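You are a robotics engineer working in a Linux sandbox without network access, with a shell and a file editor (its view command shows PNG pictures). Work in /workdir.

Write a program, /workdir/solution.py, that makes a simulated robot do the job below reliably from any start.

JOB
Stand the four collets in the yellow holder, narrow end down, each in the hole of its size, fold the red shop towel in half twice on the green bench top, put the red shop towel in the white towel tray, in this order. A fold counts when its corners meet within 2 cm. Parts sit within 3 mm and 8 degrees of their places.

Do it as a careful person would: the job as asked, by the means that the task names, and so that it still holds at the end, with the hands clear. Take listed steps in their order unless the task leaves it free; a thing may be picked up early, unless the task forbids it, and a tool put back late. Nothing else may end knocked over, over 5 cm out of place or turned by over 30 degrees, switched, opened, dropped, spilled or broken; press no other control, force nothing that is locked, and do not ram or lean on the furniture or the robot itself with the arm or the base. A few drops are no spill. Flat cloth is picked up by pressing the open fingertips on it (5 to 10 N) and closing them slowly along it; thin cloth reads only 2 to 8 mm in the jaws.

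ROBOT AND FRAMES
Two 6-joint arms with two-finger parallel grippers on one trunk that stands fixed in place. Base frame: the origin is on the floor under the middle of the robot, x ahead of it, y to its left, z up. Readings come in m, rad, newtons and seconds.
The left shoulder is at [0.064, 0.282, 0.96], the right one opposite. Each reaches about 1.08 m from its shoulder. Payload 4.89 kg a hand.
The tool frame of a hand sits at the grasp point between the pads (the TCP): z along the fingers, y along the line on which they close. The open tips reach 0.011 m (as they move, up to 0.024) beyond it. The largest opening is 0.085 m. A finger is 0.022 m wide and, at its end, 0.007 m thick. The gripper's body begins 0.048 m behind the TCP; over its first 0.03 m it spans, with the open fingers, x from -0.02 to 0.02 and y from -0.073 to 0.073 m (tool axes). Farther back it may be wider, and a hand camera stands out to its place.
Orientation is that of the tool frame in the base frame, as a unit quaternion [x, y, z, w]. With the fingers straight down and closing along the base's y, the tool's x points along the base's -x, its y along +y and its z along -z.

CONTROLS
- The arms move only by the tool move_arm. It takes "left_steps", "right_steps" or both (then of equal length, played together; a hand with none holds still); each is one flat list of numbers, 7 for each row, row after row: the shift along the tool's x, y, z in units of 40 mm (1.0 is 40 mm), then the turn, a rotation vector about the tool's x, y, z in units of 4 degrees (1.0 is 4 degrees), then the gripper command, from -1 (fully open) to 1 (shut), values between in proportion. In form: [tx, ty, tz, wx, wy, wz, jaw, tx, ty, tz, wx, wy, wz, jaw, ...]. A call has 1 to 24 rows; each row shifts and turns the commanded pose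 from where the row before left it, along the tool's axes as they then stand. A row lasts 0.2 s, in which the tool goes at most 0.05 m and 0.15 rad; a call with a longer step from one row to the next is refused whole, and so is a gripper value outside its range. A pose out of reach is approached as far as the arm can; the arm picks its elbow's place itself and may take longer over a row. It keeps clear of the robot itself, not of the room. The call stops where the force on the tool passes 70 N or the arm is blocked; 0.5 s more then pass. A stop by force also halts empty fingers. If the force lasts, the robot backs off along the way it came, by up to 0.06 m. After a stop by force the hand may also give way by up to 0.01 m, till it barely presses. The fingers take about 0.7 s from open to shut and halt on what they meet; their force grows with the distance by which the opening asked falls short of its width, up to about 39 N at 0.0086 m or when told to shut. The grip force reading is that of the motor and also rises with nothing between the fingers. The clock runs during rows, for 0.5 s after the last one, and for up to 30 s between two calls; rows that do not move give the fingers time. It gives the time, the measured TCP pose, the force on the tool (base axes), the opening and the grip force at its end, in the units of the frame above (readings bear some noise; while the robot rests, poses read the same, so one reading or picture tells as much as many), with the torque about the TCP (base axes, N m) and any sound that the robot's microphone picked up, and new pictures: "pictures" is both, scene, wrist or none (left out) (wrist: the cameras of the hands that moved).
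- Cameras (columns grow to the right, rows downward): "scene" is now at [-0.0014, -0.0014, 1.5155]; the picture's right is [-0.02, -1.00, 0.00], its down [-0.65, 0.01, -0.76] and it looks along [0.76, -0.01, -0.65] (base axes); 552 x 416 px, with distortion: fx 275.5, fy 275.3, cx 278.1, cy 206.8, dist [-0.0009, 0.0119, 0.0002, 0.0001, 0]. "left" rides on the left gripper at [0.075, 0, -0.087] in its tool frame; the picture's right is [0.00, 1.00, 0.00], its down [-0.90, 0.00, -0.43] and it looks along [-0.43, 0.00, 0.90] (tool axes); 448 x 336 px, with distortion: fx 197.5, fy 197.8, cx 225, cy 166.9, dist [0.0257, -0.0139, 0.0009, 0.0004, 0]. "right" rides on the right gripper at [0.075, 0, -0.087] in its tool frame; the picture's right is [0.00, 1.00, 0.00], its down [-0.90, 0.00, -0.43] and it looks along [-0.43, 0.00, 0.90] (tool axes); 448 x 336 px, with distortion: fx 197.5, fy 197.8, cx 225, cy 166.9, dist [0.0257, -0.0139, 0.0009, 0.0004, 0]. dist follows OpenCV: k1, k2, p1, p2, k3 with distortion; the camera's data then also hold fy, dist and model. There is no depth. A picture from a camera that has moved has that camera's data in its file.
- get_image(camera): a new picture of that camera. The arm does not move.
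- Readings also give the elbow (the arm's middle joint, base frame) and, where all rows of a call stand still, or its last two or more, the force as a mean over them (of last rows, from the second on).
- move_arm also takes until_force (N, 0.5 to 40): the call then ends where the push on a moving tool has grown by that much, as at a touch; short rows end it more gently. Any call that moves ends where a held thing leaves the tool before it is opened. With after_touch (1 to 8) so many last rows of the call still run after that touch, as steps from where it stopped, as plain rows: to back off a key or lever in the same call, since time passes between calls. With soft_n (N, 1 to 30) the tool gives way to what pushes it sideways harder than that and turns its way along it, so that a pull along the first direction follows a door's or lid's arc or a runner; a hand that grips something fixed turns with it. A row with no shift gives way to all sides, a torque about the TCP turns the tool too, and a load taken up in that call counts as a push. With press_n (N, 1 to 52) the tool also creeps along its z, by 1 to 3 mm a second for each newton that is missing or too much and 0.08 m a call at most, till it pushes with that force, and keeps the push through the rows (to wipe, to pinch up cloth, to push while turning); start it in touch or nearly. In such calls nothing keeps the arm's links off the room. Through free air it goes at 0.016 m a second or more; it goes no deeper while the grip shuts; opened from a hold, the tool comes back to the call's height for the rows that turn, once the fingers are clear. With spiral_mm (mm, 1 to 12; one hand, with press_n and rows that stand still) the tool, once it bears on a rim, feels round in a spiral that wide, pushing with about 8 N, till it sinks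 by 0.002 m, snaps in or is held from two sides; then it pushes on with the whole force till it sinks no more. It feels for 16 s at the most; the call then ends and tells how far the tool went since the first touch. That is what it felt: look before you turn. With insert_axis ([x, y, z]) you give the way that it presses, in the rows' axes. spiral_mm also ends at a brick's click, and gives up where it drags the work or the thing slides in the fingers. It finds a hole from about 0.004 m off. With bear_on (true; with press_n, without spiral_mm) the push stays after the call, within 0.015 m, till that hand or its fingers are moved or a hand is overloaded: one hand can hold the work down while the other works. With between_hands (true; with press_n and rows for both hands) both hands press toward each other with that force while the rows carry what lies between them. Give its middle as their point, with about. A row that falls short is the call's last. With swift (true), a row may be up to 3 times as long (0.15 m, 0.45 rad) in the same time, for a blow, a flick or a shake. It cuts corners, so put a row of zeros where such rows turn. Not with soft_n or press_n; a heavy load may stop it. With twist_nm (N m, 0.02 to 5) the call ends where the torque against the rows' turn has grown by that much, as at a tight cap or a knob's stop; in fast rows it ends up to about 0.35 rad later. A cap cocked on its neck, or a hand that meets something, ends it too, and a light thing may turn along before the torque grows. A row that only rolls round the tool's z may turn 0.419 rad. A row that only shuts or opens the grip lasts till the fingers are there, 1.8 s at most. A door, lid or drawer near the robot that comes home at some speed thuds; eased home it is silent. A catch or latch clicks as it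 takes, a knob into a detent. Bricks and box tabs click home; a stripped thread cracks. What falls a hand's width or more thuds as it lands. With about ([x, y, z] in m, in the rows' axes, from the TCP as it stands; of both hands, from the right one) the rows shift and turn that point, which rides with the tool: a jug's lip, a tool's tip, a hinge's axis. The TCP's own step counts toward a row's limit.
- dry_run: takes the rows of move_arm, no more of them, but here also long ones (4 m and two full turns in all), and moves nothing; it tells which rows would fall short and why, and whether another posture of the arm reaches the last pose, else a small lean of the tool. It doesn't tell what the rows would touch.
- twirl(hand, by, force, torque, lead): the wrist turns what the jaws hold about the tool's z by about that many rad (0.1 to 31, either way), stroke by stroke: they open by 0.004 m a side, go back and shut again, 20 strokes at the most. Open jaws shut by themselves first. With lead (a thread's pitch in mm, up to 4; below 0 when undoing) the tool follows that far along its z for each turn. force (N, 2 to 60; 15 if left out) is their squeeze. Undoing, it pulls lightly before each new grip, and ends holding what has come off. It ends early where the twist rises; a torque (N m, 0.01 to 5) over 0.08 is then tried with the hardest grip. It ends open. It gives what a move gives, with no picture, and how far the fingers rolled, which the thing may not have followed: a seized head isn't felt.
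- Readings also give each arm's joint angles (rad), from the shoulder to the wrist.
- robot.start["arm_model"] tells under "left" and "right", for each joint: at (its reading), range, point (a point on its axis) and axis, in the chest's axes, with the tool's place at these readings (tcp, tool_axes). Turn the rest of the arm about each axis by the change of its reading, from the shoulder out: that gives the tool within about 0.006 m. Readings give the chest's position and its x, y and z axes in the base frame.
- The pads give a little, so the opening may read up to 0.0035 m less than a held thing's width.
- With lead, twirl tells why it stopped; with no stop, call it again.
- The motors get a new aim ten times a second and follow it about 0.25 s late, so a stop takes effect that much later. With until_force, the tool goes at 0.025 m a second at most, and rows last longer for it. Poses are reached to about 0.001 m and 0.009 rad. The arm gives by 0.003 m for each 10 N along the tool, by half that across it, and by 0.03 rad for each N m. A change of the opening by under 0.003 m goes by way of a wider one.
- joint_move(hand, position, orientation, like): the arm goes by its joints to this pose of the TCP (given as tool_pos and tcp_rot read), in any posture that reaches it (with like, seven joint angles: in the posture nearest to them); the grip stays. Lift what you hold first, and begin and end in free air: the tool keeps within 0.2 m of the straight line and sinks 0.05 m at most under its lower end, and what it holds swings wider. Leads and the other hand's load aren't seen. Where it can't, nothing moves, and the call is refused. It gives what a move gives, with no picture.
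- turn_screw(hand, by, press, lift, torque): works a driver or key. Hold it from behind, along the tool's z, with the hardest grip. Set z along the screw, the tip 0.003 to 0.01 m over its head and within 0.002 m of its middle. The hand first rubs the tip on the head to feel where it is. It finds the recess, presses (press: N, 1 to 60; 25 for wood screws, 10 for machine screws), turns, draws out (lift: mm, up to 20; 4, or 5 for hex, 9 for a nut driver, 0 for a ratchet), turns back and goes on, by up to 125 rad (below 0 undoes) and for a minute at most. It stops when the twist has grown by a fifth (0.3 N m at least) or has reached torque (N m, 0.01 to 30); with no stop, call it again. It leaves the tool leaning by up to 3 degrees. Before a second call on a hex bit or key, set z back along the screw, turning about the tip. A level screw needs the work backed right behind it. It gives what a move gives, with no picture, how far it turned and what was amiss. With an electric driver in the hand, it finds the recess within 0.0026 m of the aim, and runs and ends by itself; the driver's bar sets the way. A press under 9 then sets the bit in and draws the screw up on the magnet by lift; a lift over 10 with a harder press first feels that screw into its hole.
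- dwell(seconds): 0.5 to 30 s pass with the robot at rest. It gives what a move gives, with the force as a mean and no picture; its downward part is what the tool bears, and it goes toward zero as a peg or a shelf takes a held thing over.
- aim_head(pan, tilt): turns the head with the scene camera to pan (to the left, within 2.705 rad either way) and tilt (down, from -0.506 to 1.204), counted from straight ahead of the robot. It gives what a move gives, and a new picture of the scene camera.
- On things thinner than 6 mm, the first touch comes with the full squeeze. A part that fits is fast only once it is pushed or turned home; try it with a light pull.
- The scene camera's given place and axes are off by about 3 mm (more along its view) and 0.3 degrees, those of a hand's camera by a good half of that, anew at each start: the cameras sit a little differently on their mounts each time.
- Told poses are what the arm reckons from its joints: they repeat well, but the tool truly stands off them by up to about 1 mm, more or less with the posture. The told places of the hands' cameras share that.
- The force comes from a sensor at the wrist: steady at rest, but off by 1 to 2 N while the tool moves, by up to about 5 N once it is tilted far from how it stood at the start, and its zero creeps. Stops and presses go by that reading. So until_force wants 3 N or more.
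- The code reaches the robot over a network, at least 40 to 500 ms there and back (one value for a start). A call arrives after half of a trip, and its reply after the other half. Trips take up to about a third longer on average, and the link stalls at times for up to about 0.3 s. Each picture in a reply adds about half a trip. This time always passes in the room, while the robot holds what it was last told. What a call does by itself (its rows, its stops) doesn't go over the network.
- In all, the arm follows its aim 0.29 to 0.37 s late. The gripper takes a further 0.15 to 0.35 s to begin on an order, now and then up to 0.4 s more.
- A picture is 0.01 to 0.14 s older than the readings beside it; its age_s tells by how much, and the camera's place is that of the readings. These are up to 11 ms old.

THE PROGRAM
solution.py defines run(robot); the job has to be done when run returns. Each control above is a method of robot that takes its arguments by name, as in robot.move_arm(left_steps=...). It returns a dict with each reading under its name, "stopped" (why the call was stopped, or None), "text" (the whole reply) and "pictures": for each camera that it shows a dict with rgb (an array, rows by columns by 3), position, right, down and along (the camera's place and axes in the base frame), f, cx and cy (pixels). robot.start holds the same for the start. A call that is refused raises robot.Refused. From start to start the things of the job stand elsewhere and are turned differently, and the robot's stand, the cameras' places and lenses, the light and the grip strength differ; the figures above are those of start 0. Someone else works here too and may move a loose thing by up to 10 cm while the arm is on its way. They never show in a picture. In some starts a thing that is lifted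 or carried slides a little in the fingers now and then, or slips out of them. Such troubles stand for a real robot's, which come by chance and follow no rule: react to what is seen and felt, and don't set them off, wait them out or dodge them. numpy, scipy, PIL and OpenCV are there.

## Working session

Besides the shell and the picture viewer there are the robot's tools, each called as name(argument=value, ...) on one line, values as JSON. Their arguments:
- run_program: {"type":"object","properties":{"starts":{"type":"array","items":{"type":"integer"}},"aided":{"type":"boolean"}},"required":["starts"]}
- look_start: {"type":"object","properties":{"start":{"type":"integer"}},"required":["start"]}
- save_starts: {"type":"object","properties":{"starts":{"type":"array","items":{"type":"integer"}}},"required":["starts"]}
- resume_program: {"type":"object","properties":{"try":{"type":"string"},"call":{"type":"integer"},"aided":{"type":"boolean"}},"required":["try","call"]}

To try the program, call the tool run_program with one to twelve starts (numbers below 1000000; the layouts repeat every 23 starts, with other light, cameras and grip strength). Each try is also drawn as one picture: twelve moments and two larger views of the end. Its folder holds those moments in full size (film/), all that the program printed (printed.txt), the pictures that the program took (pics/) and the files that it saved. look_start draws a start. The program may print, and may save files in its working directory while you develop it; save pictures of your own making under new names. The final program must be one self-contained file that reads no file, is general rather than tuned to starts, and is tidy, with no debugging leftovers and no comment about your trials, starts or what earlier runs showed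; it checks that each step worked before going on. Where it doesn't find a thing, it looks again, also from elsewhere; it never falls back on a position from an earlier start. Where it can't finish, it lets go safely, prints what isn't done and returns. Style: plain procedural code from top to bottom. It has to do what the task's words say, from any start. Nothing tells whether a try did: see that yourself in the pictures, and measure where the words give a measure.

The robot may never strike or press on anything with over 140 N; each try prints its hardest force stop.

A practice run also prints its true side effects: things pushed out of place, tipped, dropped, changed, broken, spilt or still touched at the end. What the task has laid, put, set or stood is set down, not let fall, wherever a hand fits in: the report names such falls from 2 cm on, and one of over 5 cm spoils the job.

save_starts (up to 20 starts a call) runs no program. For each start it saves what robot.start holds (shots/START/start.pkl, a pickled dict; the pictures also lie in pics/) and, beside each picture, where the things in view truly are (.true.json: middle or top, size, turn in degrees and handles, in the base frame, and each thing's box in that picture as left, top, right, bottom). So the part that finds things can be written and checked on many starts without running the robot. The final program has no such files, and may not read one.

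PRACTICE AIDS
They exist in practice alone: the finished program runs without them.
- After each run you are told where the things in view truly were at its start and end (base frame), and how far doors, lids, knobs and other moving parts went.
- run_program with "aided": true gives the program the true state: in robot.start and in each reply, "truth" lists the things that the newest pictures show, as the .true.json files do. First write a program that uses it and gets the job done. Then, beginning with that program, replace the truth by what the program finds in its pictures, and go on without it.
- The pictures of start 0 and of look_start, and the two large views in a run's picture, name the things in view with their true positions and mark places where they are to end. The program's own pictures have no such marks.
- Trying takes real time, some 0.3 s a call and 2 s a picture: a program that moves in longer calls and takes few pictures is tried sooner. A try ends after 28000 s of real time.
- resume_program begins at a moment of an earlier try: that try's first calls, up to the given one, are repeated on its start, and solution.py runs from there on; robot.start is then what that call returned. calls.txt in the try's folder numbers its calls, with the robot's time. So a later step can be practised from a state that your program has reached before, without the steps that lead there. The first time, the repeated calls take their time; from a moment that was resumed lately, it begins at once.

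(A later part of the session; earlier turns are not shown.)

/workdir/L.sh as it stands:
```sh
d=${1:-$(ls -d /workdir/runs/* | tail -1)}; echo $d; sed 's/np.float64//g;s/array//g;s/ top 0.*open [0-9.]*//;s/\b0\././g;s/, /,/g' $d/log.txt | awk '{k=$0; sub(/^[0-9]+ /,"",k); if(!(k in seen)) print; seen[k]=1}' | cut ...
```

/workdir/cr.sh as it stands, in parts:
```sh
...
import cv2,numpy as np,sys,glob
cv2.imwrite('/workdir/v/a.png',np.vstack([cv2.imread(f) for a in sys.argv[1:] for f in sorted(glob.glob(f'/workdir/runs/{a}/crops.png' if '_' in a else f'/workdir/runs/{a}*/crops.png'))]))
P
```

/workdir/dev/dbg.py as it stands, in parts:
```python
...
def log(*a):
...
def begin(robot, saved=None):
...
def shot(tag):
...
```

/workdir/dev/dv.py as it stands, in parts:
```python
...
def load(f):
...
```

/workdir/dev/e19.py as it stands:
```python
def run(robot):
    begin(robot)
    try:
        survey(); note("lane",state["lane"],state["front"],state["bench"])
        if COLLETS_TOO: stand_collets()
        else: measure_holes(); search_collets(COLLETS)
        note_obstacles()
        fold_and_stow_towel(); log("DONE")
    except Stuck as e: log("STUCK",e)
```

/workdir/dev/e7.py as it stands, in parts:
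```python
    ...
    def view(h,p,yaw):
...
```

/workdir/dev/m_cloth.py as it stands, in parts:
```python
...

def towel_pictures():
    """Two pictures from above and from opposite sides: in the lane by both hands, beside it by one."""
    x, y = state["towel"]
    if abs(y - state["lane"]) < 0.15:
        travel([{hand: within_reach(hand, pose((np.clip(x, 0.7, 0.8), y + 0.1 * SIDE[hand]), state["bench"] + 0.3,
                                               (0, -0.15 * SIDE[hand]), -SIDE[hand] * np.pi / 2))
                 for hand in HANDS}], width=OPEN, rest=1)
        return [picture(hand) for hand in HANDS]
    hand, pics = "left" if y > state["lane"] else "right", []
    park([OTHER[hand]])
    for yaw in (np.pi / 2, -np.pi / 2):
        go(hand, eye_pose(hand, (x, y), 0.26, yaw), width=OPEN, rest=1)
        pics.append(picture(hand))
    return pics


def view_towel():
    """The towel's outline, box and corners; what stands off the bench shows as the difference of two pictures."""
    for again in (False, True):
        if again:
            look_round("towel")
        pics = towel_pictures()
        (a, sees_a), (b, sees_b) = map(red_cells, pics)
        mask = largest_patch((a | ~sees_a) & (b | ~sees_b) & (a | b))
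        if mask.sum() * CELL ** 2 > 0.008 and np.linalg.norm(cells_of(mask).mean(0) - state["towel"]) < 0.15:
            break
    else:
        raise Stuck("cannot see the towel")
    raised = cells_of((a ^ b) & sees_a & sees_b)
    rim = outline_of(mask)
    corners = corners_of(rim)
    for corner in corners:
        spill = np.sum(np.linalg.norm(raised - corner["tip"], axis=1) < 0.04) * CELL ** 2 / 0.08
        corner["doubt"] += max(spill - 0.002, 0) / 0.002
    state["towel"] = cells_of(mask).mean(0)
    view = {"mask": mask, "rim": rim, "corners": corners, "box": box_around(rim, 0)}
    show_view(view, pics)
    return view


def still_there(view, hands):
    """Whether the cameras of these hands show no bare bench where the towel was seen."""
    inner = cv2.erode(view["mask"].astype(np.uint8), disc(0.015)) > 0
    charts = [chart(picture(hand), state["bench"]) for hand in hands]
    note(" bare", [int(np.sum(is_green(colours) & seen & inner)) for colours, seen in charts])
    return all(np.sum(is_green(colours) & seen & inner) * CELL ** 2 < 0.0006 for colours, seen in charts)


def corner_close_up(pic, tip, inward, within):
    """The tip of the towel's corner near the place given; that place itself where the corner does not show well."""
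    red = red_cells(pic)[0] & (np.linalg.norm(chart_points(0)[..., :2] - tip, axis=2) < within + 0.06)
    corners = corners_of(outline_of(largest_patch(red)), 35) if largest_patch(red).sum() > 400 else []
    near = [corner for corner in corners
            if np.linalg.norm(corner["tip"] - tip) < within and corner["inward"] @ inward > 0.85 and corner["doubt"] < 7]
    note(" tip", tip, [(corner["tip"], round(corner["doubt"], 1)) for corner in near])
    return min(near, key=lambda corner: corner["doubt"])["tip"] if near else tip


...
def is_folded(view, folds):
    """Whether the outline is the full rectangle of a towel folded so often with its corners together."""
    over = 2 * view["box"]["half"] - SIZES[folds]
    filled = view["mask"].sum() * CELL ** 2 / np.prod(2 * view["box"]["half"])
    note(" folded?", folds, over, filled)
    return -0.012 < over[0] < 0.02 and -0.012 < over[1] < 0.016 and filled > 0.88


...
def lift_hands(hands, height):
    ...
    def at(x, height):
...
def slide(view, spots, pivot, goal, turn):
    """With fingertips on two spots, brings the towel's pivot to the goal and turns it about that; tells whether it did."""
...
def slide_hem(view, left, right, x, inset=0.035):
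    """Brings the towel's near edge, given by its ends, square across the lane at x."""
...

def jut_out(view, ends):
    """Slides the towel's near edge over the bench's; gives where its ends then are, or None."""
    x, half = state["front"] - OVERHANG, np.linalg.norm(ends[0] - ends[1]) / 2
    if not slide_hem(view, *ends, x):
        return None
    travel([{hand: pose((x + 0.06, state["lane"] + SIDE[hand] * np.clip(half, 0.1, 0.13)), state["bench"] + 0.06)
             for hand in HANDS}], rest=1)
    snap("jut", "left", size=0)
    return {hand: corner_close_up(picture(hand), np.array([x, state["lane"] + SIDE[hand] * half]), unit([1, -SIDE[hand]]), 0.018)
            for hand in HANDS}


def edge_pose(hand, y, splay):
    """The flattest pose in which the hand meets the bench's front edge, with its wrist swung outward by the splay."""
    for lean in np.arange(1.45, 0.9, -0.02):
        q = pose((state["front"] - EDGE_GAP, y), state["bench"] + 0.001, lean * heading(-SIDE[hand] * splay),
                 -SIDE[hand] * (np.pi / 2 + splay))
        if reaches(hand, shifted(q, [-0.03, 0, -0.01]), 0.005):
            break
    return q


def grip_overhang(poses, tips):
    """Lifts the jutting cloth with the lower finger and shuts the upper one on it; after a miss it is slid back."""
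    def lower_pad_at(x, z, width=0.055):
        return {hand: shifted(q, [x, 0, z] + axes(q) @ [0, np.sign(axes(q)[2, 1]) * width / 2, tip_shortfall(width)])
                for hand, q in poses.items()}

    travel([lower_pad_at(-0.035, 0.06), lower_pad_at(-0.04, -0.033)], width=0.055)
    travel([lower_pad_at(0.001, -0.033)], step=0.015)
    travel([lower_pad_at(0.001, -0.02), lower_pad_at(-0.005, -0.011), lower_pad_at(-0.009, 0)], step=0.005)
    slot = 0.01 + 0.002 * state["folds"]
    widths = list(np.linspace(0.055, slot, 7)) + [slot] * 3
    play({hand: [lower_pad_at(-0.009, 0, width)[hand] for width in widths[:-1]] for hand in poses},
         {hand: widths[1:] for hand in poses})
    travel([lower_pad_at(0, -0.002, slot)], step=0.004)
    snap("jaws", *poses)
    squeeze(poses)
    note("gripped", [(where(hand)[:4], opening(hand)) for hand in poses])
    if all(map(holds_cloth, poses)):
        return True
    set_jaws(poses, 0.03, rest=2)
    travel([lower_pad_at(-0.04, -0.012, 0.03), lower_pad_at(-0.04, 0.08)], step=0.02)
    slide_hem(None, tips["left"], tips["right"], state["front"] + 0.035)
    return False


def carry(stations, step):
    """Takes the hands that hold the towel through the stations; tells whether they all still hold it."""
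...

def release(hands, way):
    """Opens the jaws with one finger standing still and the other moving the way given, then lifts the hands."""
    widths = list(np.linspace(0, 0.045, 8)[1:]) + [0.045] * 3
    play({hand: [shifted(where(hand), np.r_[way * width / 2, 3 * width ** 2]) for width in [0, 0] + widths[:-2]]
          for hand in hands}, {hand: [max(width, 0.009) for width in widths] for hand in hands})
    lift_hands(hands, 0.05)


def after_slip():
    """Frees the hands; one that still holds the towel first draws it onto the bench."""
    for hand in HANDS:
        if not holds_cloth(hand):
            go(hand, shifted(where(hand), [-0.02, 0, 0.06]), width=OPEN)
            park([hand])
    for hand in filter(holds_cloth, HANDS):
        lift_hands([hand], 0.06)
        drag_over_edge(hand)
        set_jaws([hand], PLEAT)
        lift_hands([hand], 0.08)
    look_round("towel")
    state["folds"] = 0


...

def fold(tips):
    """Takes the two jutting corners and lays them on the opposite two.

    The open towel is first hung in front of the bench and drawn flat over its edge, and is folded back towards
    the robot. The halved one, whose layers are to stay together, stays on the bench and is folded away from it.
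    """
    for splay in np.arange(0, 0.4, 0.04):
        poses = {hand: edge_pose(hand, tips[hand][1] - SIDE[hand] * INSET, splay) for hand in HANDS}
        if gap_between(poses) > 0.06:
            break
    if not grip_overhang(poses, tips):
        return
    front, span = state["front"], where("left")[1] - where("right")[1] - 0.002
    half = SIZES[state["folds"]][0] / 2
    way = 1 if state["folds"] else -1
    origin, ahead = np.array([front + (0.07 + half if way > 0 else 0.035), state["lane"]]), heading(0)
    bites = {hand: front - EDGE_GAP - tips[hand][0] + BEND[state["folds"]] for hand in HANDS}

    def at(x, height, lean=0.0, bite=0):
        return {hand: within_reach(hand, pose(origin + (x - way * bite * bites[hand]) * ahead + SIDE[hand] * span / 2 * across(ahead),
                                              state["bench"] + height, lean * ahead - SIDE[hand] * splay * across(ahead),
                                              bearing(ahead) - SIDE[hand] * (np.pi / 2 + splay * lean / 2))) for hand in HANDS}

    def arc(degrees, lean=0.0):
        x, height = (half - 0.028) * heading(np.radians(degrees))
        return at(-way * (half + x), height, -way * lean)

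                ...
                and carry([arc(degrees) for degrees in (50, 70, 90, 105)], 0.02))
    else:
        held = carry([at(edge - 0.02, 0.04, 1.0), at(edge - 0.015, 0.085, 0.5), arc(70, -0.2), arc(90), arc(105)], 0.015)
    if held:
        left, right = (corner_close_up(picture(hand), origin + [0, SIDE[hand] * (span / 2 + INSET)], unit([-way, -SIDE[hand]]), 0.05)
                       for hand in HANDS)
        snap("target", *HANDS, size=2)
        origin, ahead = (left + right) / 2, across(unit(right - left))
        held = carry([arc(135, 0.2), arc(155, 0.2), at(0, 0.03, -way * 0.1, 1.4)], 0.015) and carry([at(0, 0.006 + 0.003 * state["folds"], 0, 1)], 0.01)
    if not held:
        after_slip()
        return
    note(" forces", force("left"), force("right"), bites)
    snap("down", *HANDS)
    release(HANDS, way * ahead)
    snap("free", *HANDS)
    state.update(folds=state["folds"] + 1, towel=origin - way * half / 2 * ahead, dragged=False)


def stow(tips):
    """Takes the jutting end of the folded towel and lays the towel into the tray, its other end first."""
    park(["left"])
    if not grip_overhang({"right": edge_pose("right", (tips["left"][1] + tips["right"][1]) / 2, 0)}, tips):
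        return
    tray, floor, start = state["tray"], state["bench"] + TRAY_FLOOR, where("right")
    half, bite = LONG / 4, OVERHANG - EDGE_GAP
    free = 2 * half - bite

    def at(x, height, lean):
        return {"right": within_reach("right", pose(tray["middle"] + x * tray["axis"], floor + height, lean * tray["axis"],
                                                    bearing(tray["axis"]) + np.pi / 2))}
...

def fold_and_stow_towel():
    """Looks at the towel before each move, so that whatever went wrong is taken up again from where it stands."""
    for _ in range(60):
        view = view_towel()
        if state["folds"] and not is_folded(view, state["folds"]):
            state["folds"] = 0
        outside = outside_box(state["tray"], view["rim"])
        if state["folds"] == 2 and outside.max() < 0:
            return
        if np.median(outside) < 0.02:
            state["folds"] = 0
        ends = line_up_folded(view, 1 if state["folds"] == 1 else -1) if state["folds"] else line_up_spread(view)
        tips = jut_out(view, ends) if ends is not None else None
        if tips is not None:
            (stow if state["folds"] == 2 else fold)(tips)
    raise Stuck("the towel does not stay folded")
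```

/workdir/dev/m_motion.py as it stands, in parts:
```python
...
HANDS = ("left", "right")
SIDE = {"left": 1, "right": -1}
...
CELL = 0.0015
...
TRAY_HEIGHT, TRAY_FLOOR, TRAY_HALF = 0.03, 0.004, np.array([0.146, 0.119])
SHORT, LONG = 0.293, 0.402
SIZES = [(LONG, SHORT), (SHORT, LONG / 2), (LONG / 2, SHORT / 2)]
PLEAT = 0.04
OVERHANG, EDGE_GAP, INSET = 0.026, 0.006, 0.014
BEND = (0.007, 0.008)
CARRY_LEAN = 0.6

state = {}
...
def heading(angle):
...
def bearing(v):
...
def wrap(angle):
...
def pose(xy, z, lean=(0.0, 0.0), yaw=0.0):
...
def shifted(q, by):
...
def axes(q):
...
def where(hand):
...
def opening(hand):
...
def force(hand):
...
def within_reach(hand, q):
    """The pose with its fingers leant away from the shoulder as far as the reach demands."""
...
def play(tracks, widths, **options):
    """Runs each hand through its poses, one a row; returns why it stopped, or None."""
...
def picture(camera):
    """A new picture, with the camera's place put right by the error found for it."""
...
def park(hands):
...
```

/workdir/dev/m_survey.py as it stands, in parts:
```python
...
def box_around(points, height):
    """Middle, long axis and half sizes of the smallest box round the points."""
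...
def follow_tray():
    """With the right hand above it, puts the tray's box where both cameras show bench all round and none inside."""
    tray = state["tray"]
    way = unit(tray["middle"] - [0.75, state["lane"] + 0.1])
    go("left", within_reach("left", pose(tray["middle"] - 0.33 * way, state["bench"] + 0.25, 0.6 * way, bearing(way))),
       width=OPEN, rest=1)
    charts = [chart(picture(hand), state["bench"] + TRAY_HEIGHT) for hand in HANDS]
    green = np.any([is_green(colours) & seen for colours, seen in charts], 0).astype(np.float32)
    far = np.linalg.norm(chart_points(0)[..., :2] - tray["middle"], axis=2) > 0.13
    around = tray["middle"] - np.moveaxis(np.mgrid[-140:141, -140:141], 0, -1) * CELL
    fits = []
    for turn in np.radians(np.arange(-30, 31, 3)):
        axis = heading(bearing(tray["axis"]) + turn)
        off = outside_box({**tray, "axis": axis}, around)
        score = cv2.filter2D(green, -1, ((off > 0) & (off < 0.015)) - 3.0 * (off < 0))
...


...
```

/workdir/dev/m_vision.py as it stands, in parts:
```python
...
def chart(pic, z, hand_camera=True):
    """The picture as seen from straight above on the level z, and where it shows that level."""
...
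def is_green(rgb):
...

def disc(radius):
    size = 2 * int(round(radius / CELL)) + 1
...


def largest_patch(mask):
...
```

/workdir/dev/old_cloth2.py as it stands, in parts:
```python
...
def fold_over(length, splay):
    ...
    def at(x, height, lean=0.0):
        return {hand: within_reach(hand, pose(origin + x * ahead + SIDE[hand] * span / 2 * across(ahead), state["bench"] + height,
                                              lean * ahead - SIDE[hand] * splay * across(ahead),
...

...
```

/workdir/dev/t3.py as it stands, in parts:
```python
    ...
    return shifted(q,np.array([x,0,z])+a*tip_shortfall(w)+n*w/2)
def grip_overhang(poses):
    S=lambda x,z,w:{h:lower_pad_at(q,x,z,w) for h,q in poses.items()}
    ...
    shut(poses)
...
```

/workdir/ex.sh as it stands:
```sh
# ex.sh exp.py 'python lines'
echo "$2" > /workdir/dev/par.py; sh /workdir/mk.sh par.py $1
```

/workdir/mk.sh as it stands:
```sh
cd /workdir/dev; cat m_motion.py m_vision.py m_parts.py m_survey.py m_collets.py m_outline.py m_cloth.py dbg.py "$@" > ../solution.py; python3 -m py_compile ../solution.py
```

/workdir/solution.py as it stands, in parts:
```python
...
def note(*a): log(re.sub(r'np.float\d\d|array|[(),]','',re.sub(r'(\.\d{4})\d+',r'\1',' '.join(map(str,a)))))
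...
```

View /workdir/v/a.png

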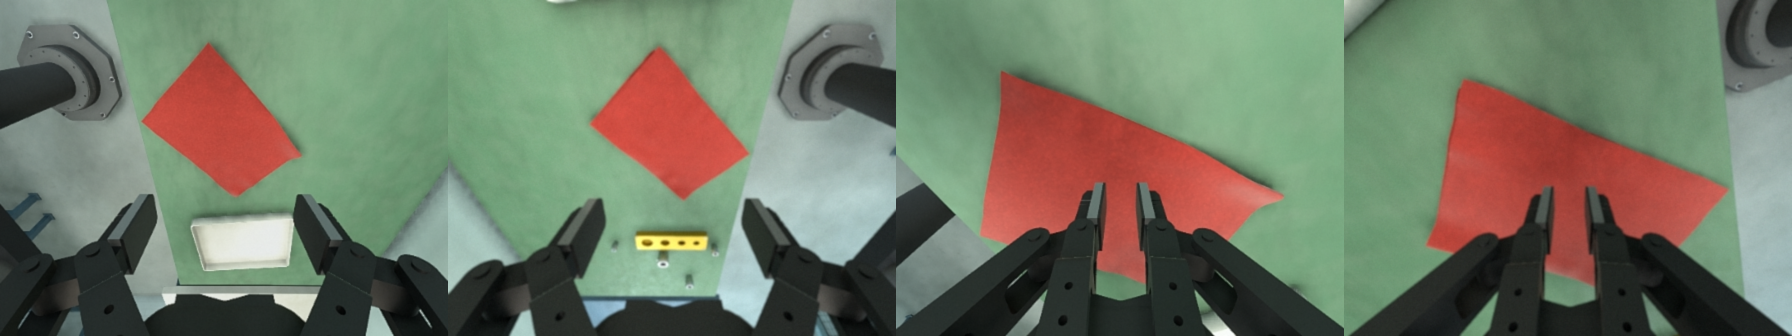

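```bash
cd /workdir; python3 - <<'E'
s=open('dev/m_vision.py').read()
s=s.replace('''def disc(radius):''','''def bare_cells(pic, z):
    """Where a hand's camera sees the bench through the level z; the fingers mirror its green, but darkly."""
    colours, seen = chart(pic, z)
    green = is_green(pic["rgb"])
    plain = np.percentile(pic["rgb"][green][:, 1], 80) if green.any() else 255
    return is_green(colours) & seen & (colours[..., 1] > 0.6 * plain)


def disc(radius):''')
open('dev/m_vision.py','w').write(s)
s=open('dev/m_survey.py').read()
s=s.replace('''    charts = [chart(picture(hand), state["bench"] + TRAY_HEIGHT) for hand in HANDS]
    green = np.any([is_green(colours) & seen for colours, seen in charts], 0).astype(np.float32)
''','''    green = np.any([bare_cells(picture(hand), state["bench"] + TRAY_HEIGHT) for hand in HANDS], 0).astype(np.float32)
''')
open('dev/m_survey.py','w').write(s)
s=open('dev/m_cloth.py').read()
a=s.index('    charts = [chart(picture(hand), state["bench"])'); b=s.index('def corner_close_up')
s=s[:a]+'''    bare = [np.sum(bare_cells(picture(hand), state["bench"]) & inner) * CELL ** 2 for hand in hands]
    if max(bare) > 0.0002: note(" bare", bare)
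    return max(bare) < 0.001


'''+s[b:]
a=s.index('def jut_out'); b=s.index('def edge_pose')
s=s[:a]+s[b:]
s=s.replace('def grip_overhang(poses, tips):','def grip_overhang(poses):')
s=s.replace('''    slide_hem(None, tips["left"], tips["right"], state["front"] + 0.035)''','''    left, right = (np.array([state["front"] - OVERHANG, state["lane"] + side * SIZES[state["folds"]][1] / 2]) for side in (1, -1))
    slide_hem(None, left, right, state["front"] + 0.035)''')
s=s.replace('def fold(tips):','def fold(width):').replace('tips[hand][1] - SIDE[hand] * INSET','state["lane"] + SIDE[hand] * (width / 2 - INSET)').replace('grip_overhang(poses, tips)','grip_overhang(poses)')
s=s.replace('''    bites = {hand: front - EDGE_GAP - tips[hand][0] + BEND[state["folds"]] for hand in HANDS}
''','').replace('lean=0.0, bite=0):','lean=0.0):').replace('(x - way * bite * bites[hand]) * ahead','x * ahead')
s=s.replace('''carry([arc(135, 0.2), arc(155, 0.2), at(0, 0.03, -way * 0.1, 1.4)], 0.015) and carry([at(0, 0.006 + 0.003 * state["folds"], 0, 1)], 0.01)''','''(carry([arc(135, 0.2), arc(155, 0.2), at(-way * (TAB + 0.006), 0.03, -way * 0.1)], 0.015)
                and carry([at(-way * TAB, 0.008 + 0.003 * state["folds"])], 0.01))
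        note(" off", [where(hand) - q for hand, q in at(-way * TAB, 0.008 + 0.003 * state["folds"]).items()])''')
s=s.replace(', force("right"), bites)',', force("right"))')
s=s.replace('def stow(tips):','def stow():').replace('(tips["left"][1] + tips["right"][1]) / 2, 0)}, tips)','state["lane"], 0)})')
s=s.replace('''        tips = jut_out(view, ends) if ends is not None else None
        if tips is not None:
            (stow if state["folds"] == 2 else fold)(tips)
''','''        if ends is not None and slide_hem(view, *ends, state["front"] - OVERHANG):
            if state["folds"] < 2:
                fold(np.linalg.norm(ends[0] - ends[1]))
            else:
                stow()
''').replace('for _ in range(60):','for _ in range(MOVES):')
s=s.replace('note("gripped", [(where(hand)[:4], opening(hand)) for','note("gripped", [(opening(hand), state["reading"][hand + "_grip_force"]) for')
open('dev/m_cloth.py','w').write(s)
s=open('dev/m_motion.py').read()
s=s.replace('''OVERHANG, EDGE_GAP, INSET = 0.026, 0.006, 0.014
BEND = (0.007, 0.008)
''','''OVERHANG, EDGE_GAP, INSET, TAB = 0.025, 0.006, 0.014, 0.027
MOVES = 24
''')
open('dev/m_motion.py','w').write(s)
E
cat dev/dv.py | head -30; sh ex.sh e19.py 'COLLETS_TOO=False'; cat > /tmp/k.py <<'E'
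import sys; sys.path.insert(0,'/workdir/dev')
exec(open('/workdir/solution.py').read())
import glob
def lp(f):
    p=json.load(open(f[:-4]+'.json')); p={k:(np.array(v) if isinstance(v,list) else v) for k,v in p.items()}; p["rgb"]=cv2.imread(f)[:,:,::-1].copy(); return p
state.update(bench=0.7405,folds=1)
for s in (9,11,20,4):
    f=sorted(glob.glob(f'/workdir/runs/036_start{s}/pics/*.png'))[-4:]; P=[lp(x) for x in f]
    (a,sa),(b,sb)=map(red_cells,P[:2]); mask=largest_patch((a|~sa)&(b|~sb)&(a|b)); inner=cv2.erode(mask.astype(np.uint8),disc(0.015))>0
    print(s,[int((bare_cells(p,0.7405)&inner).sum()) for p in P[2:]],[[int((bare_cells(p,0.7405)&np.roll(inner,k,ax)).sum()) for p in P[2:]] for ax in (0,1) for k in (20,-20)])
E
python3 /tmp/k.py
```

```text
import cv2, json, glob, numpy as np, os
np.set_printoptions(precision=4, suppress=True, linewidth=160)
def load(f):
    d=json.load(open(f[:-4]+'.json'))
    d={k:(np.array(v,float) if isinstance(v,list) else v) for k,v in d.items()}
    d['rgb']=cv2.imread(f)[:,:,::-1].copy(); d['file']=f
    return d
def survey(s):
    d=f'/workdir/runs/{"011" if s<12 else "012"}_start{s}'
    g=lambda c:[load(f) for f in sorted(glob.glob(f'{d}/pics/*_{c}.png'))[1:]]
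    return g('scene')[0],g('left'),g('right'),json.load(open(d+'/truth.json'))
def mont(ims,cols,out='/workdir/v/a.png',labels=None,sc=1):
    ims=[cv2.resize(i,None,fx=sc,fy=sc,interpolation=cv2.INTER_AREA if sc<1 else cv2.INTER_CUBIC) for i in ims]
    ims=[np.dstack([i]*3) if i.ndim==2 else i for i in ims]
    H=max(i.shape[0] for i in ims); W=max(i.shape[1] for i in ims)
    rows=-(-len(ims)//cols); M=np.zeros((rows*H,cols*W,3),np.uint8)
    for k,im in enumerate(ims):
        M[k//cols*H:k//cols*H+im.shape[0],k%cols*W:k%cols*W+im.shape[1]]=im[:,:,::-1]
        cv2.putText(M,str(labels[k] if labels else k),(k%cols*W+2,k//cols*H+13),0,0.45,(255,0,255),1)
    cv2.imwrite(out,M)
9 [0, 0] [[191, 668], [614, 221], [42, 783], [572, 47]]
11 [0, 0] [[743, 581], [5, 33], [492, 889], [420, 213]]
20 [0, 0] [[287, 694], [682, 268], [3, 995], [904, 0]]
4 [0, 0] [[300, 603], [459, 358], [2, 796], [659, 67]]
```

```bash
cd /workdir; sed -i 's/return max(bare) < 0.001/return max(bare) < 0.0005/' dev/m_cloth.py; sh ex.sh e19.py 'COLLETS_TOO=False'
```

```text
(no output)
```

run_program(starts=[9,20,11,4], aided=true)

```text
start 9: the program ran to its end; ended at 420 s after 228 calls; force stops 0; side effects: none; picture: runs/037_start9/film.png
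truly, at the start (base frame, m): large collet middle [0.827, 0.424, 0.763], turned 132.0 degrees; medium collet middle [0.733, 0.582, 0.76], turned -113.0 degrees; small collet middle [0.661, 0.385, 0.757], turned 69.0 degrees; tiny collet middle [0.981, 0.372, 0.756], turned 125.0 degrees; red shop towel middle [0.878, 0.044, 0.757], its own corners [[0.86, -0.007, 0.741], [0.94, -0.068, 0.753], [0.976, 0.08, 0.741], [0.827, 0.178, 0.741]], 33% lying open; green bench top top [0.97, 0.05, 0.74], turned -90.0 degrees; white towel tray top [0.851, -0.362, 0.744], turned -84.0 degrees
truly, at the end (base frame, m): large collet middle [0.827, 0.424, 0.763], turned 132.0 degrees; medium collet middle [0.733, 0.582, 0.76], turned -113.0 degrees; small collet middle [0.661, 0.385, 0.757], turned 69.0 degrees; tiny collet middle [0.981, 0.372, 0.756], turned 125.0 degrees; red shop towel middle [0.842, -0.363, 0.748], its own corners [[0.743, -0.438, 0.745], [0.797, -0.396, 0.777], [0.756, -0.45, 0.751], [0.75, -0.446, 0.745]], 27% lying open; green bench top top [0.97, 0.05, 0.74], turned -90.0 degrees; white towel tray top [0.851, -0.362, 0.744], turned -84.0 degrees; white towel tray middle [0.851, -0.362, 0.755], turned -84.0 degrees

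start 20: the program ran to its end; ended at 1051 s after 466 calls; force stops 0; side effects: none; picture: runs/037_start20/film.png
truly, at the start (base frame, m): large collet middle [0.794, 0.436, 0.763], turned 134.0 degrees; medium collet middle [0.756, 0.316, 0.76], turned 79.0 degrees; small collet middle [0.894, 0.323, 0.757], turned -140.0 degrees; tiny collet middle [0.693, 0.493, 0.756], turned -129.0 degrees; red shop towel middle [0.88, 0.026, 0.756], its own corners [[0.865, -0.017, 0.741], [0.968, -0.067, 0.776], [0.996, 0.022, 0.741], [0.806, 0.141, 0.741]], 31% lying open; green bench top top [0.97, -0.05, 0.74], turned -90.0 degrees; white towel tray top [0.909, -0.337, 0.744], turned -113.0 degrees
truly, at the end (base frame, m): small collet middle [0.894, 0.323, 0.757], turned -140.0 degrees; red shop towel middle [0.8, 0.016, 0.742], its own corners [[0.943, -0.078, 0.75], [0.652, -0.066, 0.743], [0.652, -0.078, 0.745], [0.94, -0.082, 0.741]], 50% lying open; green bench top top [0.97, -0.05, 0.74], turned -90.0 degrees; white towel tray middle [0.909, -0.337, 0.755], turned -113.0 degrees

start 11: the program ran to its end; ended at 430 s after 225 calls; force stops 0; side effects: none; picture: runs/037_start11/film.png
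truly, at the start (base frame, m): large collet middle [0.909, 0.33, 0.763], turned 59.0 degrees; medium collet middle [0.836, 0.376, 0.76], turned 121.0 degrees; small collet middle [0.801, 0.317, 0.757], turned 170.0 degrees; tiny collet middle [0.668, 0.4, 0.756], turned -8.0 degrees; red shop towel middle [0.848, -0.044, 0.757], its own corners [[0.829, -0.102, 0.741], [0.929, -0.153, 0.776], [0.929, -0.051, 0.741], [0.777, 0.004, 0.744]], 29% lying open; green bench top top [0.97, -0.05, 0.74], turned -90.0 degrees; white towel tray top [0.918, -0.455, 0.744], turned -66.0 degrees
truly, at the end (base frame, m): large collet middle [0.909, 0.33, 0.763], turned 59.0 degrees; medium collet middle [0.836, 0.376, 0.76], turned 121.0 degrees; small collet middle [0.801, 0.317, 0.757], turned 170.0 degrees; tiny collet middle [0.668, 0.4, 0.756], turned -8.0 degrees; red shop towel middle [0.914, -0.456, 0.748], its own corners [[0.848, -0.561, 0.746], [0.859, -0.56, 0.749], [0.856, -0.557, 0.75], [0.851, -0.56, 0.745]], 27% lying open; green bench top top [0.97, -0.05, 0.74], turned -90.0 degrees; white towel tray top [0.918, -0.455, 0.744], turned -66.0 degrees; white towel tray middle [0.918, -0.455, 0.755], turned -66.0 degrees

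start 4: the program ran to its end; ended at 370 s after 207 calls; force stops 0; side effects: none; picture: runs/037_start4/film.png
truly, at the start (base frame, m): large collet middle [0.953, 0.338, 0.763], turned 123.0 degrees; medium collet middle [0.664, 0.223, 0.76], turned 87.0 degrees; small collet middle [0.686, 0.345, 0.757], turned -26.0 degrees; tiny collet middle [0.783, 0.457, 0.756], turned -26.0 degrees; red shop towel middle [0.886, 0.016, 0.758], its own corners [[0.871, -0.033, 0.741], [1.0, -0.047, 0.776], [0.964, 0.003, 0.741], [0.779, 0.109, 0.741]], 29% lying open; green bench top top [0.97, -0.05, 0.74], turned -90.0 degrees; white towel tray top [0.869, -0.45, 0.744], turned -85.0 degrees
truly, at the end (base frame, m): large collet middle [0.953, 0.338, 0.763], turned 123.0 degrees; medium collet middle [0.664, 0.223, 0.76], turned 87.0 degrees; small collet middle [0.686, 0.345, 0.757], turned -26.0 degrees; tiny collet middle [0.783, 0.457, 0.756], turned -26.0 degrees; red shop towel middle [0.861, -0.452, 0.748], its own corners [[0.766, -0.531, 0.747], [0.776, -0.536, 0.75], [0.776, -0.531, 0.751], [0.767, -0.531, 0.745]], 27% lying open; green bench top top [0.97, -0.05, 0.74], turned -90.0 degrees; white towel tray top [0.869, -0.45, 0.744], turned -85.0 degrees; white towel tray middle [0.869, -0.45, 0.755], turned -85.0 degrees
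```

```bash
cd /workdir; cat > S.sh <<'E'
# S.sh dir : one-line-per-event digest
python3 - "$@" <<'P'
import re,sys,glob
for a in sys.argv[1:]:
  for d in sorted(glob.glob(f'/workdir/runs/{a}' if '_' in a else f'/workdir/runs/{a}*'),key=lambda d:int(d.split('start')[-1])):
    out=[]
    for l in open(d+'/log.txt'):
        w=l.split(); t=w[0]; k=w[1] if len(w)>1 else ''
        m=re.search(r' d ([\d ]+)$',l.strip()); D=list(map(int,m.group(1).split())) if m else None
        dd='' if not D or max(D)==0 else (f'{max(D)}' if max(D)<130 else f'{D[0]},{D[1]}' if max(D[:2])<70 else '')
        if k=='VIEW': out.append(f'V{w[2]}@{w[4]}'+(f'({dd})' if dd else ''))
        elif k=='T' and w[2] in('free','jaws','hang','half','down') and dd and not (w[2]=='down' and max(D)>130): out.append(f'{w[2]}({dd})')
        elif k=='pinch': out.append('pinch'+w[2][0]+'%.1f/%.0f'%(1000*float(w[-2]),float(w[-1])))
        elif k=='folded?': n=[float(x) for x in re.findall(r'-?\d*\.\d*',l)]; out.append('[%.0f %.0f %.2f%s]'%(n[0]*1000,n[1]*1000,n[2],''.join(' %.3g'%x for x in n[3:])))
        elif k=='!!': out.append(f'!!{t}:'+('slip' if 'left the tool' in l else 'short'+re.search(r'\[.*?\]',l).group(0) if 'None' in l else l[l.index('!!')+3:][:70]))
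        elif k in('STUCK','DONE','bare','follow','spiral','right','X'): out.append(re.sub(r'\s+',' ',' '.join(w[1:]))[:(12 if k=='right' else 60)])
    print(d.split('/')[-1],' '.join(out),'t',t)
P
E
sh S.sh 037; grep -h " off\|forces\|gripped" runs/037_start4/log.txt | cut -c1-120; python3 - <<'E'
import cv2,numpy as np
rows=[]
for s in (9,11,4):
    im=cv2.imread(f'/workdir/runs/037_start{s}/crops.png'); T=[im[r:r+180,c:c+240] for r in range(0,im.shape[0],180) for c in range(0,1920,240)]; T=[t for t in T if t.any()]
    rows.append(np.hstack(T[-8:]))
cv2.imwrite('/workdir/v/a.png',np.vstack(rows))
E
```

```text
037_start4 V01@26 pinchl2.4/34 V02@43 V03@54 free(13,7) V04@90(13,7) [5 5 0.98] V05@101(11,7) [4 3 0.98] V06@112(10,7) [5 4 0.98] jaws(8,5) down(40) free(10) V07@144(10) [9 3 0.97] V08@155(9) [8 2 0.98] V09@166(8) [9 3 0.97] jaws(14) follow [0.003 0.004] 0.0 4337.0 hang(87) half(65) down(42) free(12) V10@207(12) [16 -0 0.96] DONE t 370
037_start9 V01@27 pinchl2.4/36 V02@45 pinchr2.4/26 V03@62 V04@73 free(8,12) V05@109(8,12) [5 7 0.97] V06@120(8,12) [7 6 0.97] V07@131(8,12) [7 5 0.97] jaws(8,15) down(52) free(18) V08@166(18) [7 6 0.97] V09@177(18) [7 6 0.97] V10@188(17) [7 6 0.97] jaws(18) follow [0.001 0.002] 0.0 4628.0 hang(77) half(51) down(77) free(76) V11@228(76) [14 6 0.94] DONE t 420
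037_start11 V01@24 pinchr4.0/10 V02@44 pinchl2.3/28 V03@61 V04@72 free(6,8) V05@108(6,8) [7 7 0.96] V06@119(5,8) [6 5 0.97] V07@130(5,8) [5 5 0.97] jaws(5,8) down(42) free(7) V08@162(7) [9 6 0.97] V09@173(8) [9 5 0.96] V10@184(7) [9 5 0.96] jaws(7) follow [ 0. -0.001] 0.0 4694.0 hang(74) half(70) down(23) free(11) V11@225(11) [19 3 0.96] DONE t 429
037_start20 V01@25 pinchr3.0/18 V02@42 pinchl2.3/20 V03@59 V04@70 free(3,2) V05@106(3,2) [6 7 0.97] V06@117(3,2) [6 5 0.98] V07@128(3,2) [6 5 0.98] jaws(5,2) down(38) free(11) V08@160(11) [10 2 0.97] V09@171(11) [9 4 0.96] V10@182(11) [11 3 0.96] jaws(17) follow [-0.003 0.002] 0.0 4597.0 hang(86) half(77) down(37) free(20) V11@223(20) [26 6 0.94] pinchr7.6/3 !!482:slip V12@242(19) pinchr2.3/15 V13@260 pinchr1.9/15 V14@277 pinchr2.3/16 V15@294 pinchr2.3/15 V16@312 pinchr7.6/2 V17@332 pinchl0.0/8 V18@345 pinchl2.3/15 V19@363 pinchr2.3/18 V20@380 pinchl2.3/17 V21@397 V22@408 free(9,12) V23@447(9,12) [5 5 0.97] V24@458(10,12) [7 6 0.96] STUCK the towel does not stay folded t 1050
147 gripped [0.002 35.5 0.0016 36.3]
168  off [[-0.001 -0.     0.002  0.002 -0.004 -0.   ] [-0.001 -0.     0.001  0.003 -0.002  0.004]]
168  forces [-0.6 -0.2  6. ] [ 0.6 -0.6  1. ]
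238 gripped [0.0024 36.1 0.0024 35.6]
248  off [[ 0.    -0.     0.004  0.003 -0.008 -0.001] [ 0.001 -0.001  0.003  0.006  0.005 -0.004]]
248  forces [-1.2 -0.7  7.2] [ 1.2 -0.1  7.1]
324 gripped [0.004 35.7]
```

View /workdir/v/a.png

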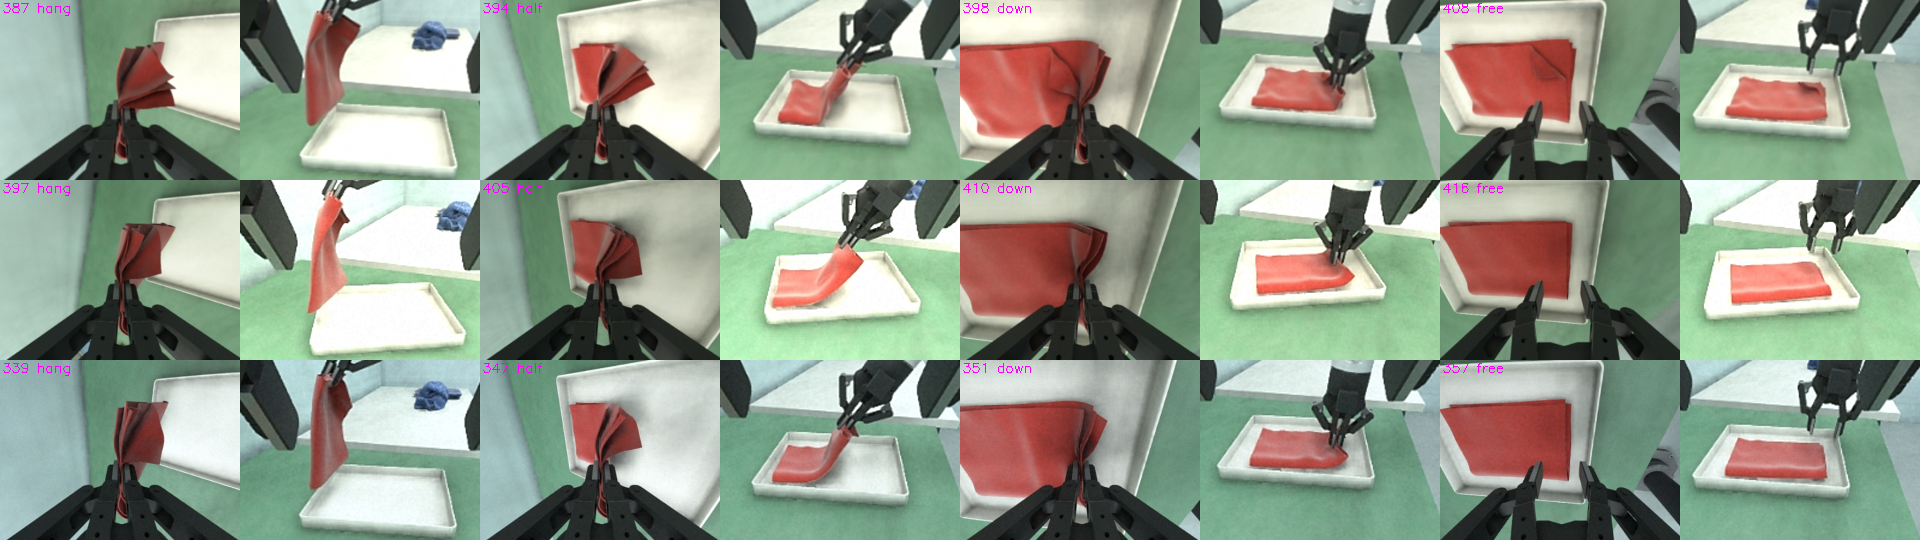

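```bash
cd /workdir; cat > dev/ferr.py <<'E'
import re,sys,glob,numpy as np
np.set_printoptions(linewidth=200)
def C(l): return np.array([list(map(int,x.split(','))) for x in re.findall(r'-?\d+,-?\d+,-?\d+',l)])
rows={0:[],1:[]}
for a in sys.argv[1:]:
  for d in sorted(glob.glob(f'/workdir/runs/{a}*')):
    last={}
    for l in open(d+'/log.txt'):
        w=l.split()
        if w[1]=='lane': lane=1000*float(w[2])
        if w[1]=='T':
            last[w[2]]=C(l)
            if w[2]=='free' and 'target' in last:
                J,T,D,F=(last[k] for k in('jaws','target','down','free')); del last['target']
                held=np.argsort(-T[:,2])[:2]; low=np.argsort(-T[:,2])[2:]; held=held[np.argsort(-T[held,1])]; low=low[np.argsort(-T[low,1])]
                two=abs(T[held[0],1]-T[held[1],1])<100
                f=lambda v:','.join('%d'%x for x in np.ravel(v))
                rows[int(two)].append(f"{d[-11:]:11s} jawsx {f(J[held,0])} y {f(J[held,1]-lane)} | low moved {f(F[low,:2]-T[low,:2])} z {f(T[low,2])} | down {f(D[held,:2]-D[low,:2])} | free {f(F[held,:2]-F[low,:2])} z {f(F[held,2])}")
for k in rows: print('\n'.join(rows[k])); print()
E
python3 dev/ferr.py 037 036
```

```text
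037_start11 jawsx 587,587 y 143,-144 | low moved 7,3,-13,1 z 1,2 | down 21,-6,40,2 | free 2,-2,3,5 z 8,3
037_start20 jawsx 588,586 y 145,-143 | low moved 4,2,0,-1 z 1,1 | down 21,-3,27,2 | free -1,0,-2,2 z 3,3
037_start20 jawsx 592,587 y 141,-143 | low moved 2,0,4,-2 z 6,1 | down 22,-1,20,2 | free 12,1,4,-3 z 3,9
/037_start4 jawsx 586,590 y 142,-148 | low moved 2,2,-13,2 z 1,1 | down 26,-5,43,0 | free -5,-5,4,2 z 1,13
/037_start9 jawsx 585,585 y 145,-142 | low moved 7,4,-1,2 z 4,1 | down 23,-6,27,0 | free -11,-3,1,0 z 1,9
036_start20 jawsx 582,584 y 140,-141 | low moved -2,0,-1,-2 z 1,1 | down 24,-5,24,5 | free -8,-1,-4,3 z 1,9
/036_start4 jawsx 586,586 y 143,-146 | low moved 0,0,-2,-1 z 1,1 | down 22,-1,25,6 | free -5,-1,-6,4 z 2,1
/036_start9 jawsx 582,585 y 144,-143 | low moved 0,0,-5,-2 z 1,13 | down 28,-1,16,2 | free -5,4,-9,2 z 2,4

037_start11 jawsx 588,588 y -98,-101 | low moved -2,-2,-1,-4 z 1,1 | down -27,0,-23,4 | free -2,-3,3,1 z 5,6
037_start20 jawsx 586,587 y -99,-100 | low moved -4,-2,-4,-2 z 1,3 | down -23,5,-20,7 | free 1,3,-1,4 z 11,11
/037_start4 jawsx 588,590 y -100,-105 | low moved -5,-5,-5,-1 z 8,1 | down -20,6,-22,1 | free 6,6,3,-1 z 8,6
/037_start9 jawsx 583,585 y -85,-99 | low moved 6,-1,4,0 z 9,1 | down -31,20,-29,5 | free 0,17,6,6 z 8,10
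```

```bash
cd /workdir; python3 - <<'E'
s=open('dev/m_cloth.py').read()
a=s.index('def release('); b=s.index('def after_slip')
s=s[:a]+'''def release(hands, way):
    """Opens the jaws so that only the finger on the side given moves away, and never downward; then lifts the hands."""
    widths = list(np.linspace(0, 0.045, 8)[1:]) + [0.045] * 3
    tracks = {}
    for hand in hands:
        q = where(hand)
        slope = abs(axes(q)[2, 1])
        tracks[hand] = [shifted(q, np.r_[way, slope + 4 * width] * width / 2) for width in [0, 0] + widths[:-2]]
    play(tracks, {hand: [max(width, 0.009) for width in widths] for hand in hands})
    lift_hands(hands, 0.05)


'''+s[b:]
a=s.index('        held = (carry([arc(135, 0.2)'); b=s.index('    if not held:\n        after_slip()\n        return\n    note(" forces"')
s=s[:a]+'''        lean, height, tab = VARIANT[state["folds"]]
        held = (carry([arc(135, 0.2), arc(155, max(lean, 0.2)), at(-way * (tab + 0.004), 0.035, -way * max(lean, 0.1))], 0.015)
                and carry([at(-way * tab, height, -way * lean)], 0.01))
'''+s[b:]
a=s.index('def stow():'); b=s.index('def fold_and_stow_towel')
s=s[:a]+'''def stow(view, ends):
    """Turns the corner where the four layers end over the bench's edge, takes it and lays the towel into the tray."""
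    tray, floor, middle = state["tray"], state["bench"] + TRAY_FLOOR, view["box"]["middle"]
    turn, half = wrap(np.pi - bearing(ends[0] - middle)), np.hypot(SHORT, LONG) / 4
    if not slide(view, [middle + side * 0.055 * heading(np.pi / 2 - turn / 2) for side in (1, -1)], ends[0],
                 np.array([state["front"] - EDGE_GAP - CORNER_BITE, state["lane"]]), turn):
        return
    park(["left"])
    if not grip_overhang({"right": edge_pose("right", state["lane"], 0)}):
        return
    start, free = where("right"), 2 * half - CORNER_BITE

    def ahead():
        return heading(bearing(tray["axis"]) - np.arctan2(SHORT, LONG))

    def at(x, height, lean):
        return {"right": within_reach("right", pose(tray["middle"] + x * ahead(), floor + height, lean * ahead(),
                                                    bearing(ahead()) + np.pi / 2))}

    lean, height, hang = VARIANT[2]
    held = (carry([{"right": pose(start[:2] + [x, 0], floor + height, (lean, 0), np.pi / 2)}
                   for x, height, lean in ((0.015, 0.05, 1.1), (0.08, 0.16, 0.6), (0.16, free + 0.05, hang))], 0.015)
            and carry([at(half, free + 0.06, hang)], 0.02))
    if held:
        follow_tray()
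        shot("hang")
        held = (carry([at(half + 0.015, free + 0.05, hang)], 0.02)
                and carry([at(half + 0.015, free + 0.012, hang), at(half - 0.025, free - 0.01, 0.4),
                           at(half - 0.65 * free, 0.5 * free, 0.7)], 0.01))
        shot("half")
        held = held and carry([at(CORNER_BITE + 0.012 - half, 0.045, 0.8), at(CORNER_BITE + 0.006 - half, height, lean)], 0.008)
    if not held:
        after_slip()
        return
    note(" forces", force("right"))
    shot("down")
    release(["right"], -ahead())
    shot("free")
    state["towel"] = tray["middle"]


'''+s[b:]
s=s.replace('''1 if state["folds"] == 1 else -1) if''','''-1 if state["folds"] == 1 else 1) if''')
s=s.replace('''        if ends is not None and slide_hem(view, *ends, state["front"] - OVERHANG):
            if state["folds"] < 2:
                fold(np.linalg.norm(ends[0] - ends[1]))
            else:
                stow()
''','''        if ends is not None and state["folds"] == 2:
            stow(view, ends)
        elif ends is not None and slide_hem(view, *ends, state["front"] - OVERHANG):
            fold(np.linalg.norm(ends[0] - ends[1]))
''')
s=s.replace('''    left, right = (np.array([state["front"] - OVERHANG, state["lane"] + side * SIZES[state["folds"]][1] / 2]) for side in (1, -1))
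    slide_hem(None, left, right, state["front"] + 0.035)''','''    middle = np.array([state["front"] + 0.07, state["lane"]])
    slide(None, [middle + [0, 0.05], middle - [0, 0.05]], middle, middle + [0.06, 0], 0)''')
s=s.replace('"box": box_around(rim, 0)}','"box": box_around(rim, 0),\n            "creased": max(crease_depth(pic, mask) for pic in pics)}')
s=s.replace('def towel_pictures():','''def crease_depth(pic, mask):
    """The strongest fine shading well inside the outline: low where the top layer lies smooth."""
    colours, seen = chart(pic, state["bench"] + 0.002 * (1 + state["folds"]))
    light = np.log(colours.sum(2) + 30)
    inner = cv2.erode((mask & seen).astype(np.uint8), disc(0.02)) > 0
    return np.max(abs(cv2.GaussianBlur(light, (0, 0), 1.5) - cv2.GaussianBlur(light, (0, 0), 4))[inner], initial=0)


def towel_pictures():''').replace('folds, over, filled)','folds, over, filled, view["creased"])')
open('dev/m_cloth.py','w').write(s)
s=open('dev/m_motion.py').read()
s=s.replace('CARRY_LEAN = 0.6','CORNER_BITE = 0.032').replace('MOVES = 24','MOVES = 14')
open('dev/m_motion.py','w').write(s)
s=open('dev/e19.py').read()
s=s.replace('''    begin(robot)
''','''    global VARIANT
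    begin(robot); k=int(round(robot.start["left_tool_pos"][0]*1e4))%len(VARIANTS); VARIANT=VARIANTS[k]; log("X var",k)
''')
open('dev/e19.py','w').write(s)
s=open('dev/ferr.py').read()
s=s.replace("        if w[1]=='lane'","        if w[1:3]==['X','var']: var=w[3]\n        if w[1]=='lane'").replace('{d[-11:]:11s}',"v{var} {d.split('start')[-1]:3s}").replace("join(rows[k])","join(sorted(rows[k]))").replace("    last={}\n","    last={}; var=''\n")
open('dev/ferr.py','w').write(s)
E
sh ex.sh e19.py 'COLLETS_TOO=False; VARIANTS=[[(0,0.016,0.025),(0,0.02,0.025),(0.3,0.018,0.15)],[(0.45,0.015,0.023),(0.25,0.019,0.023),(0.5,0.016,0.3)],[(0.8,0.014,0.021),(0.25,0.024,0.023),(0.7,0.02,0.15)]]'; python3 - <<'E'
import pickle
for s in range(23):
    print(s,int(round(pickle.load(open(f'/workdir/shots/{s}/start.pkl','rb'))["left_tool_pos"][0]*1e4))%3,end='; ')
E
```

```text
0 2; 1 0; 2 2; 3 1; 4 0; 5 2; 6 2; 7 2; 8 0; 9 1; 10 0; 11 1; 12 0; 13 1; 14 2; 15 0; 16 2; 17 2; 18 1; 19 2; 20 2; 21 2; 22 1; 
```

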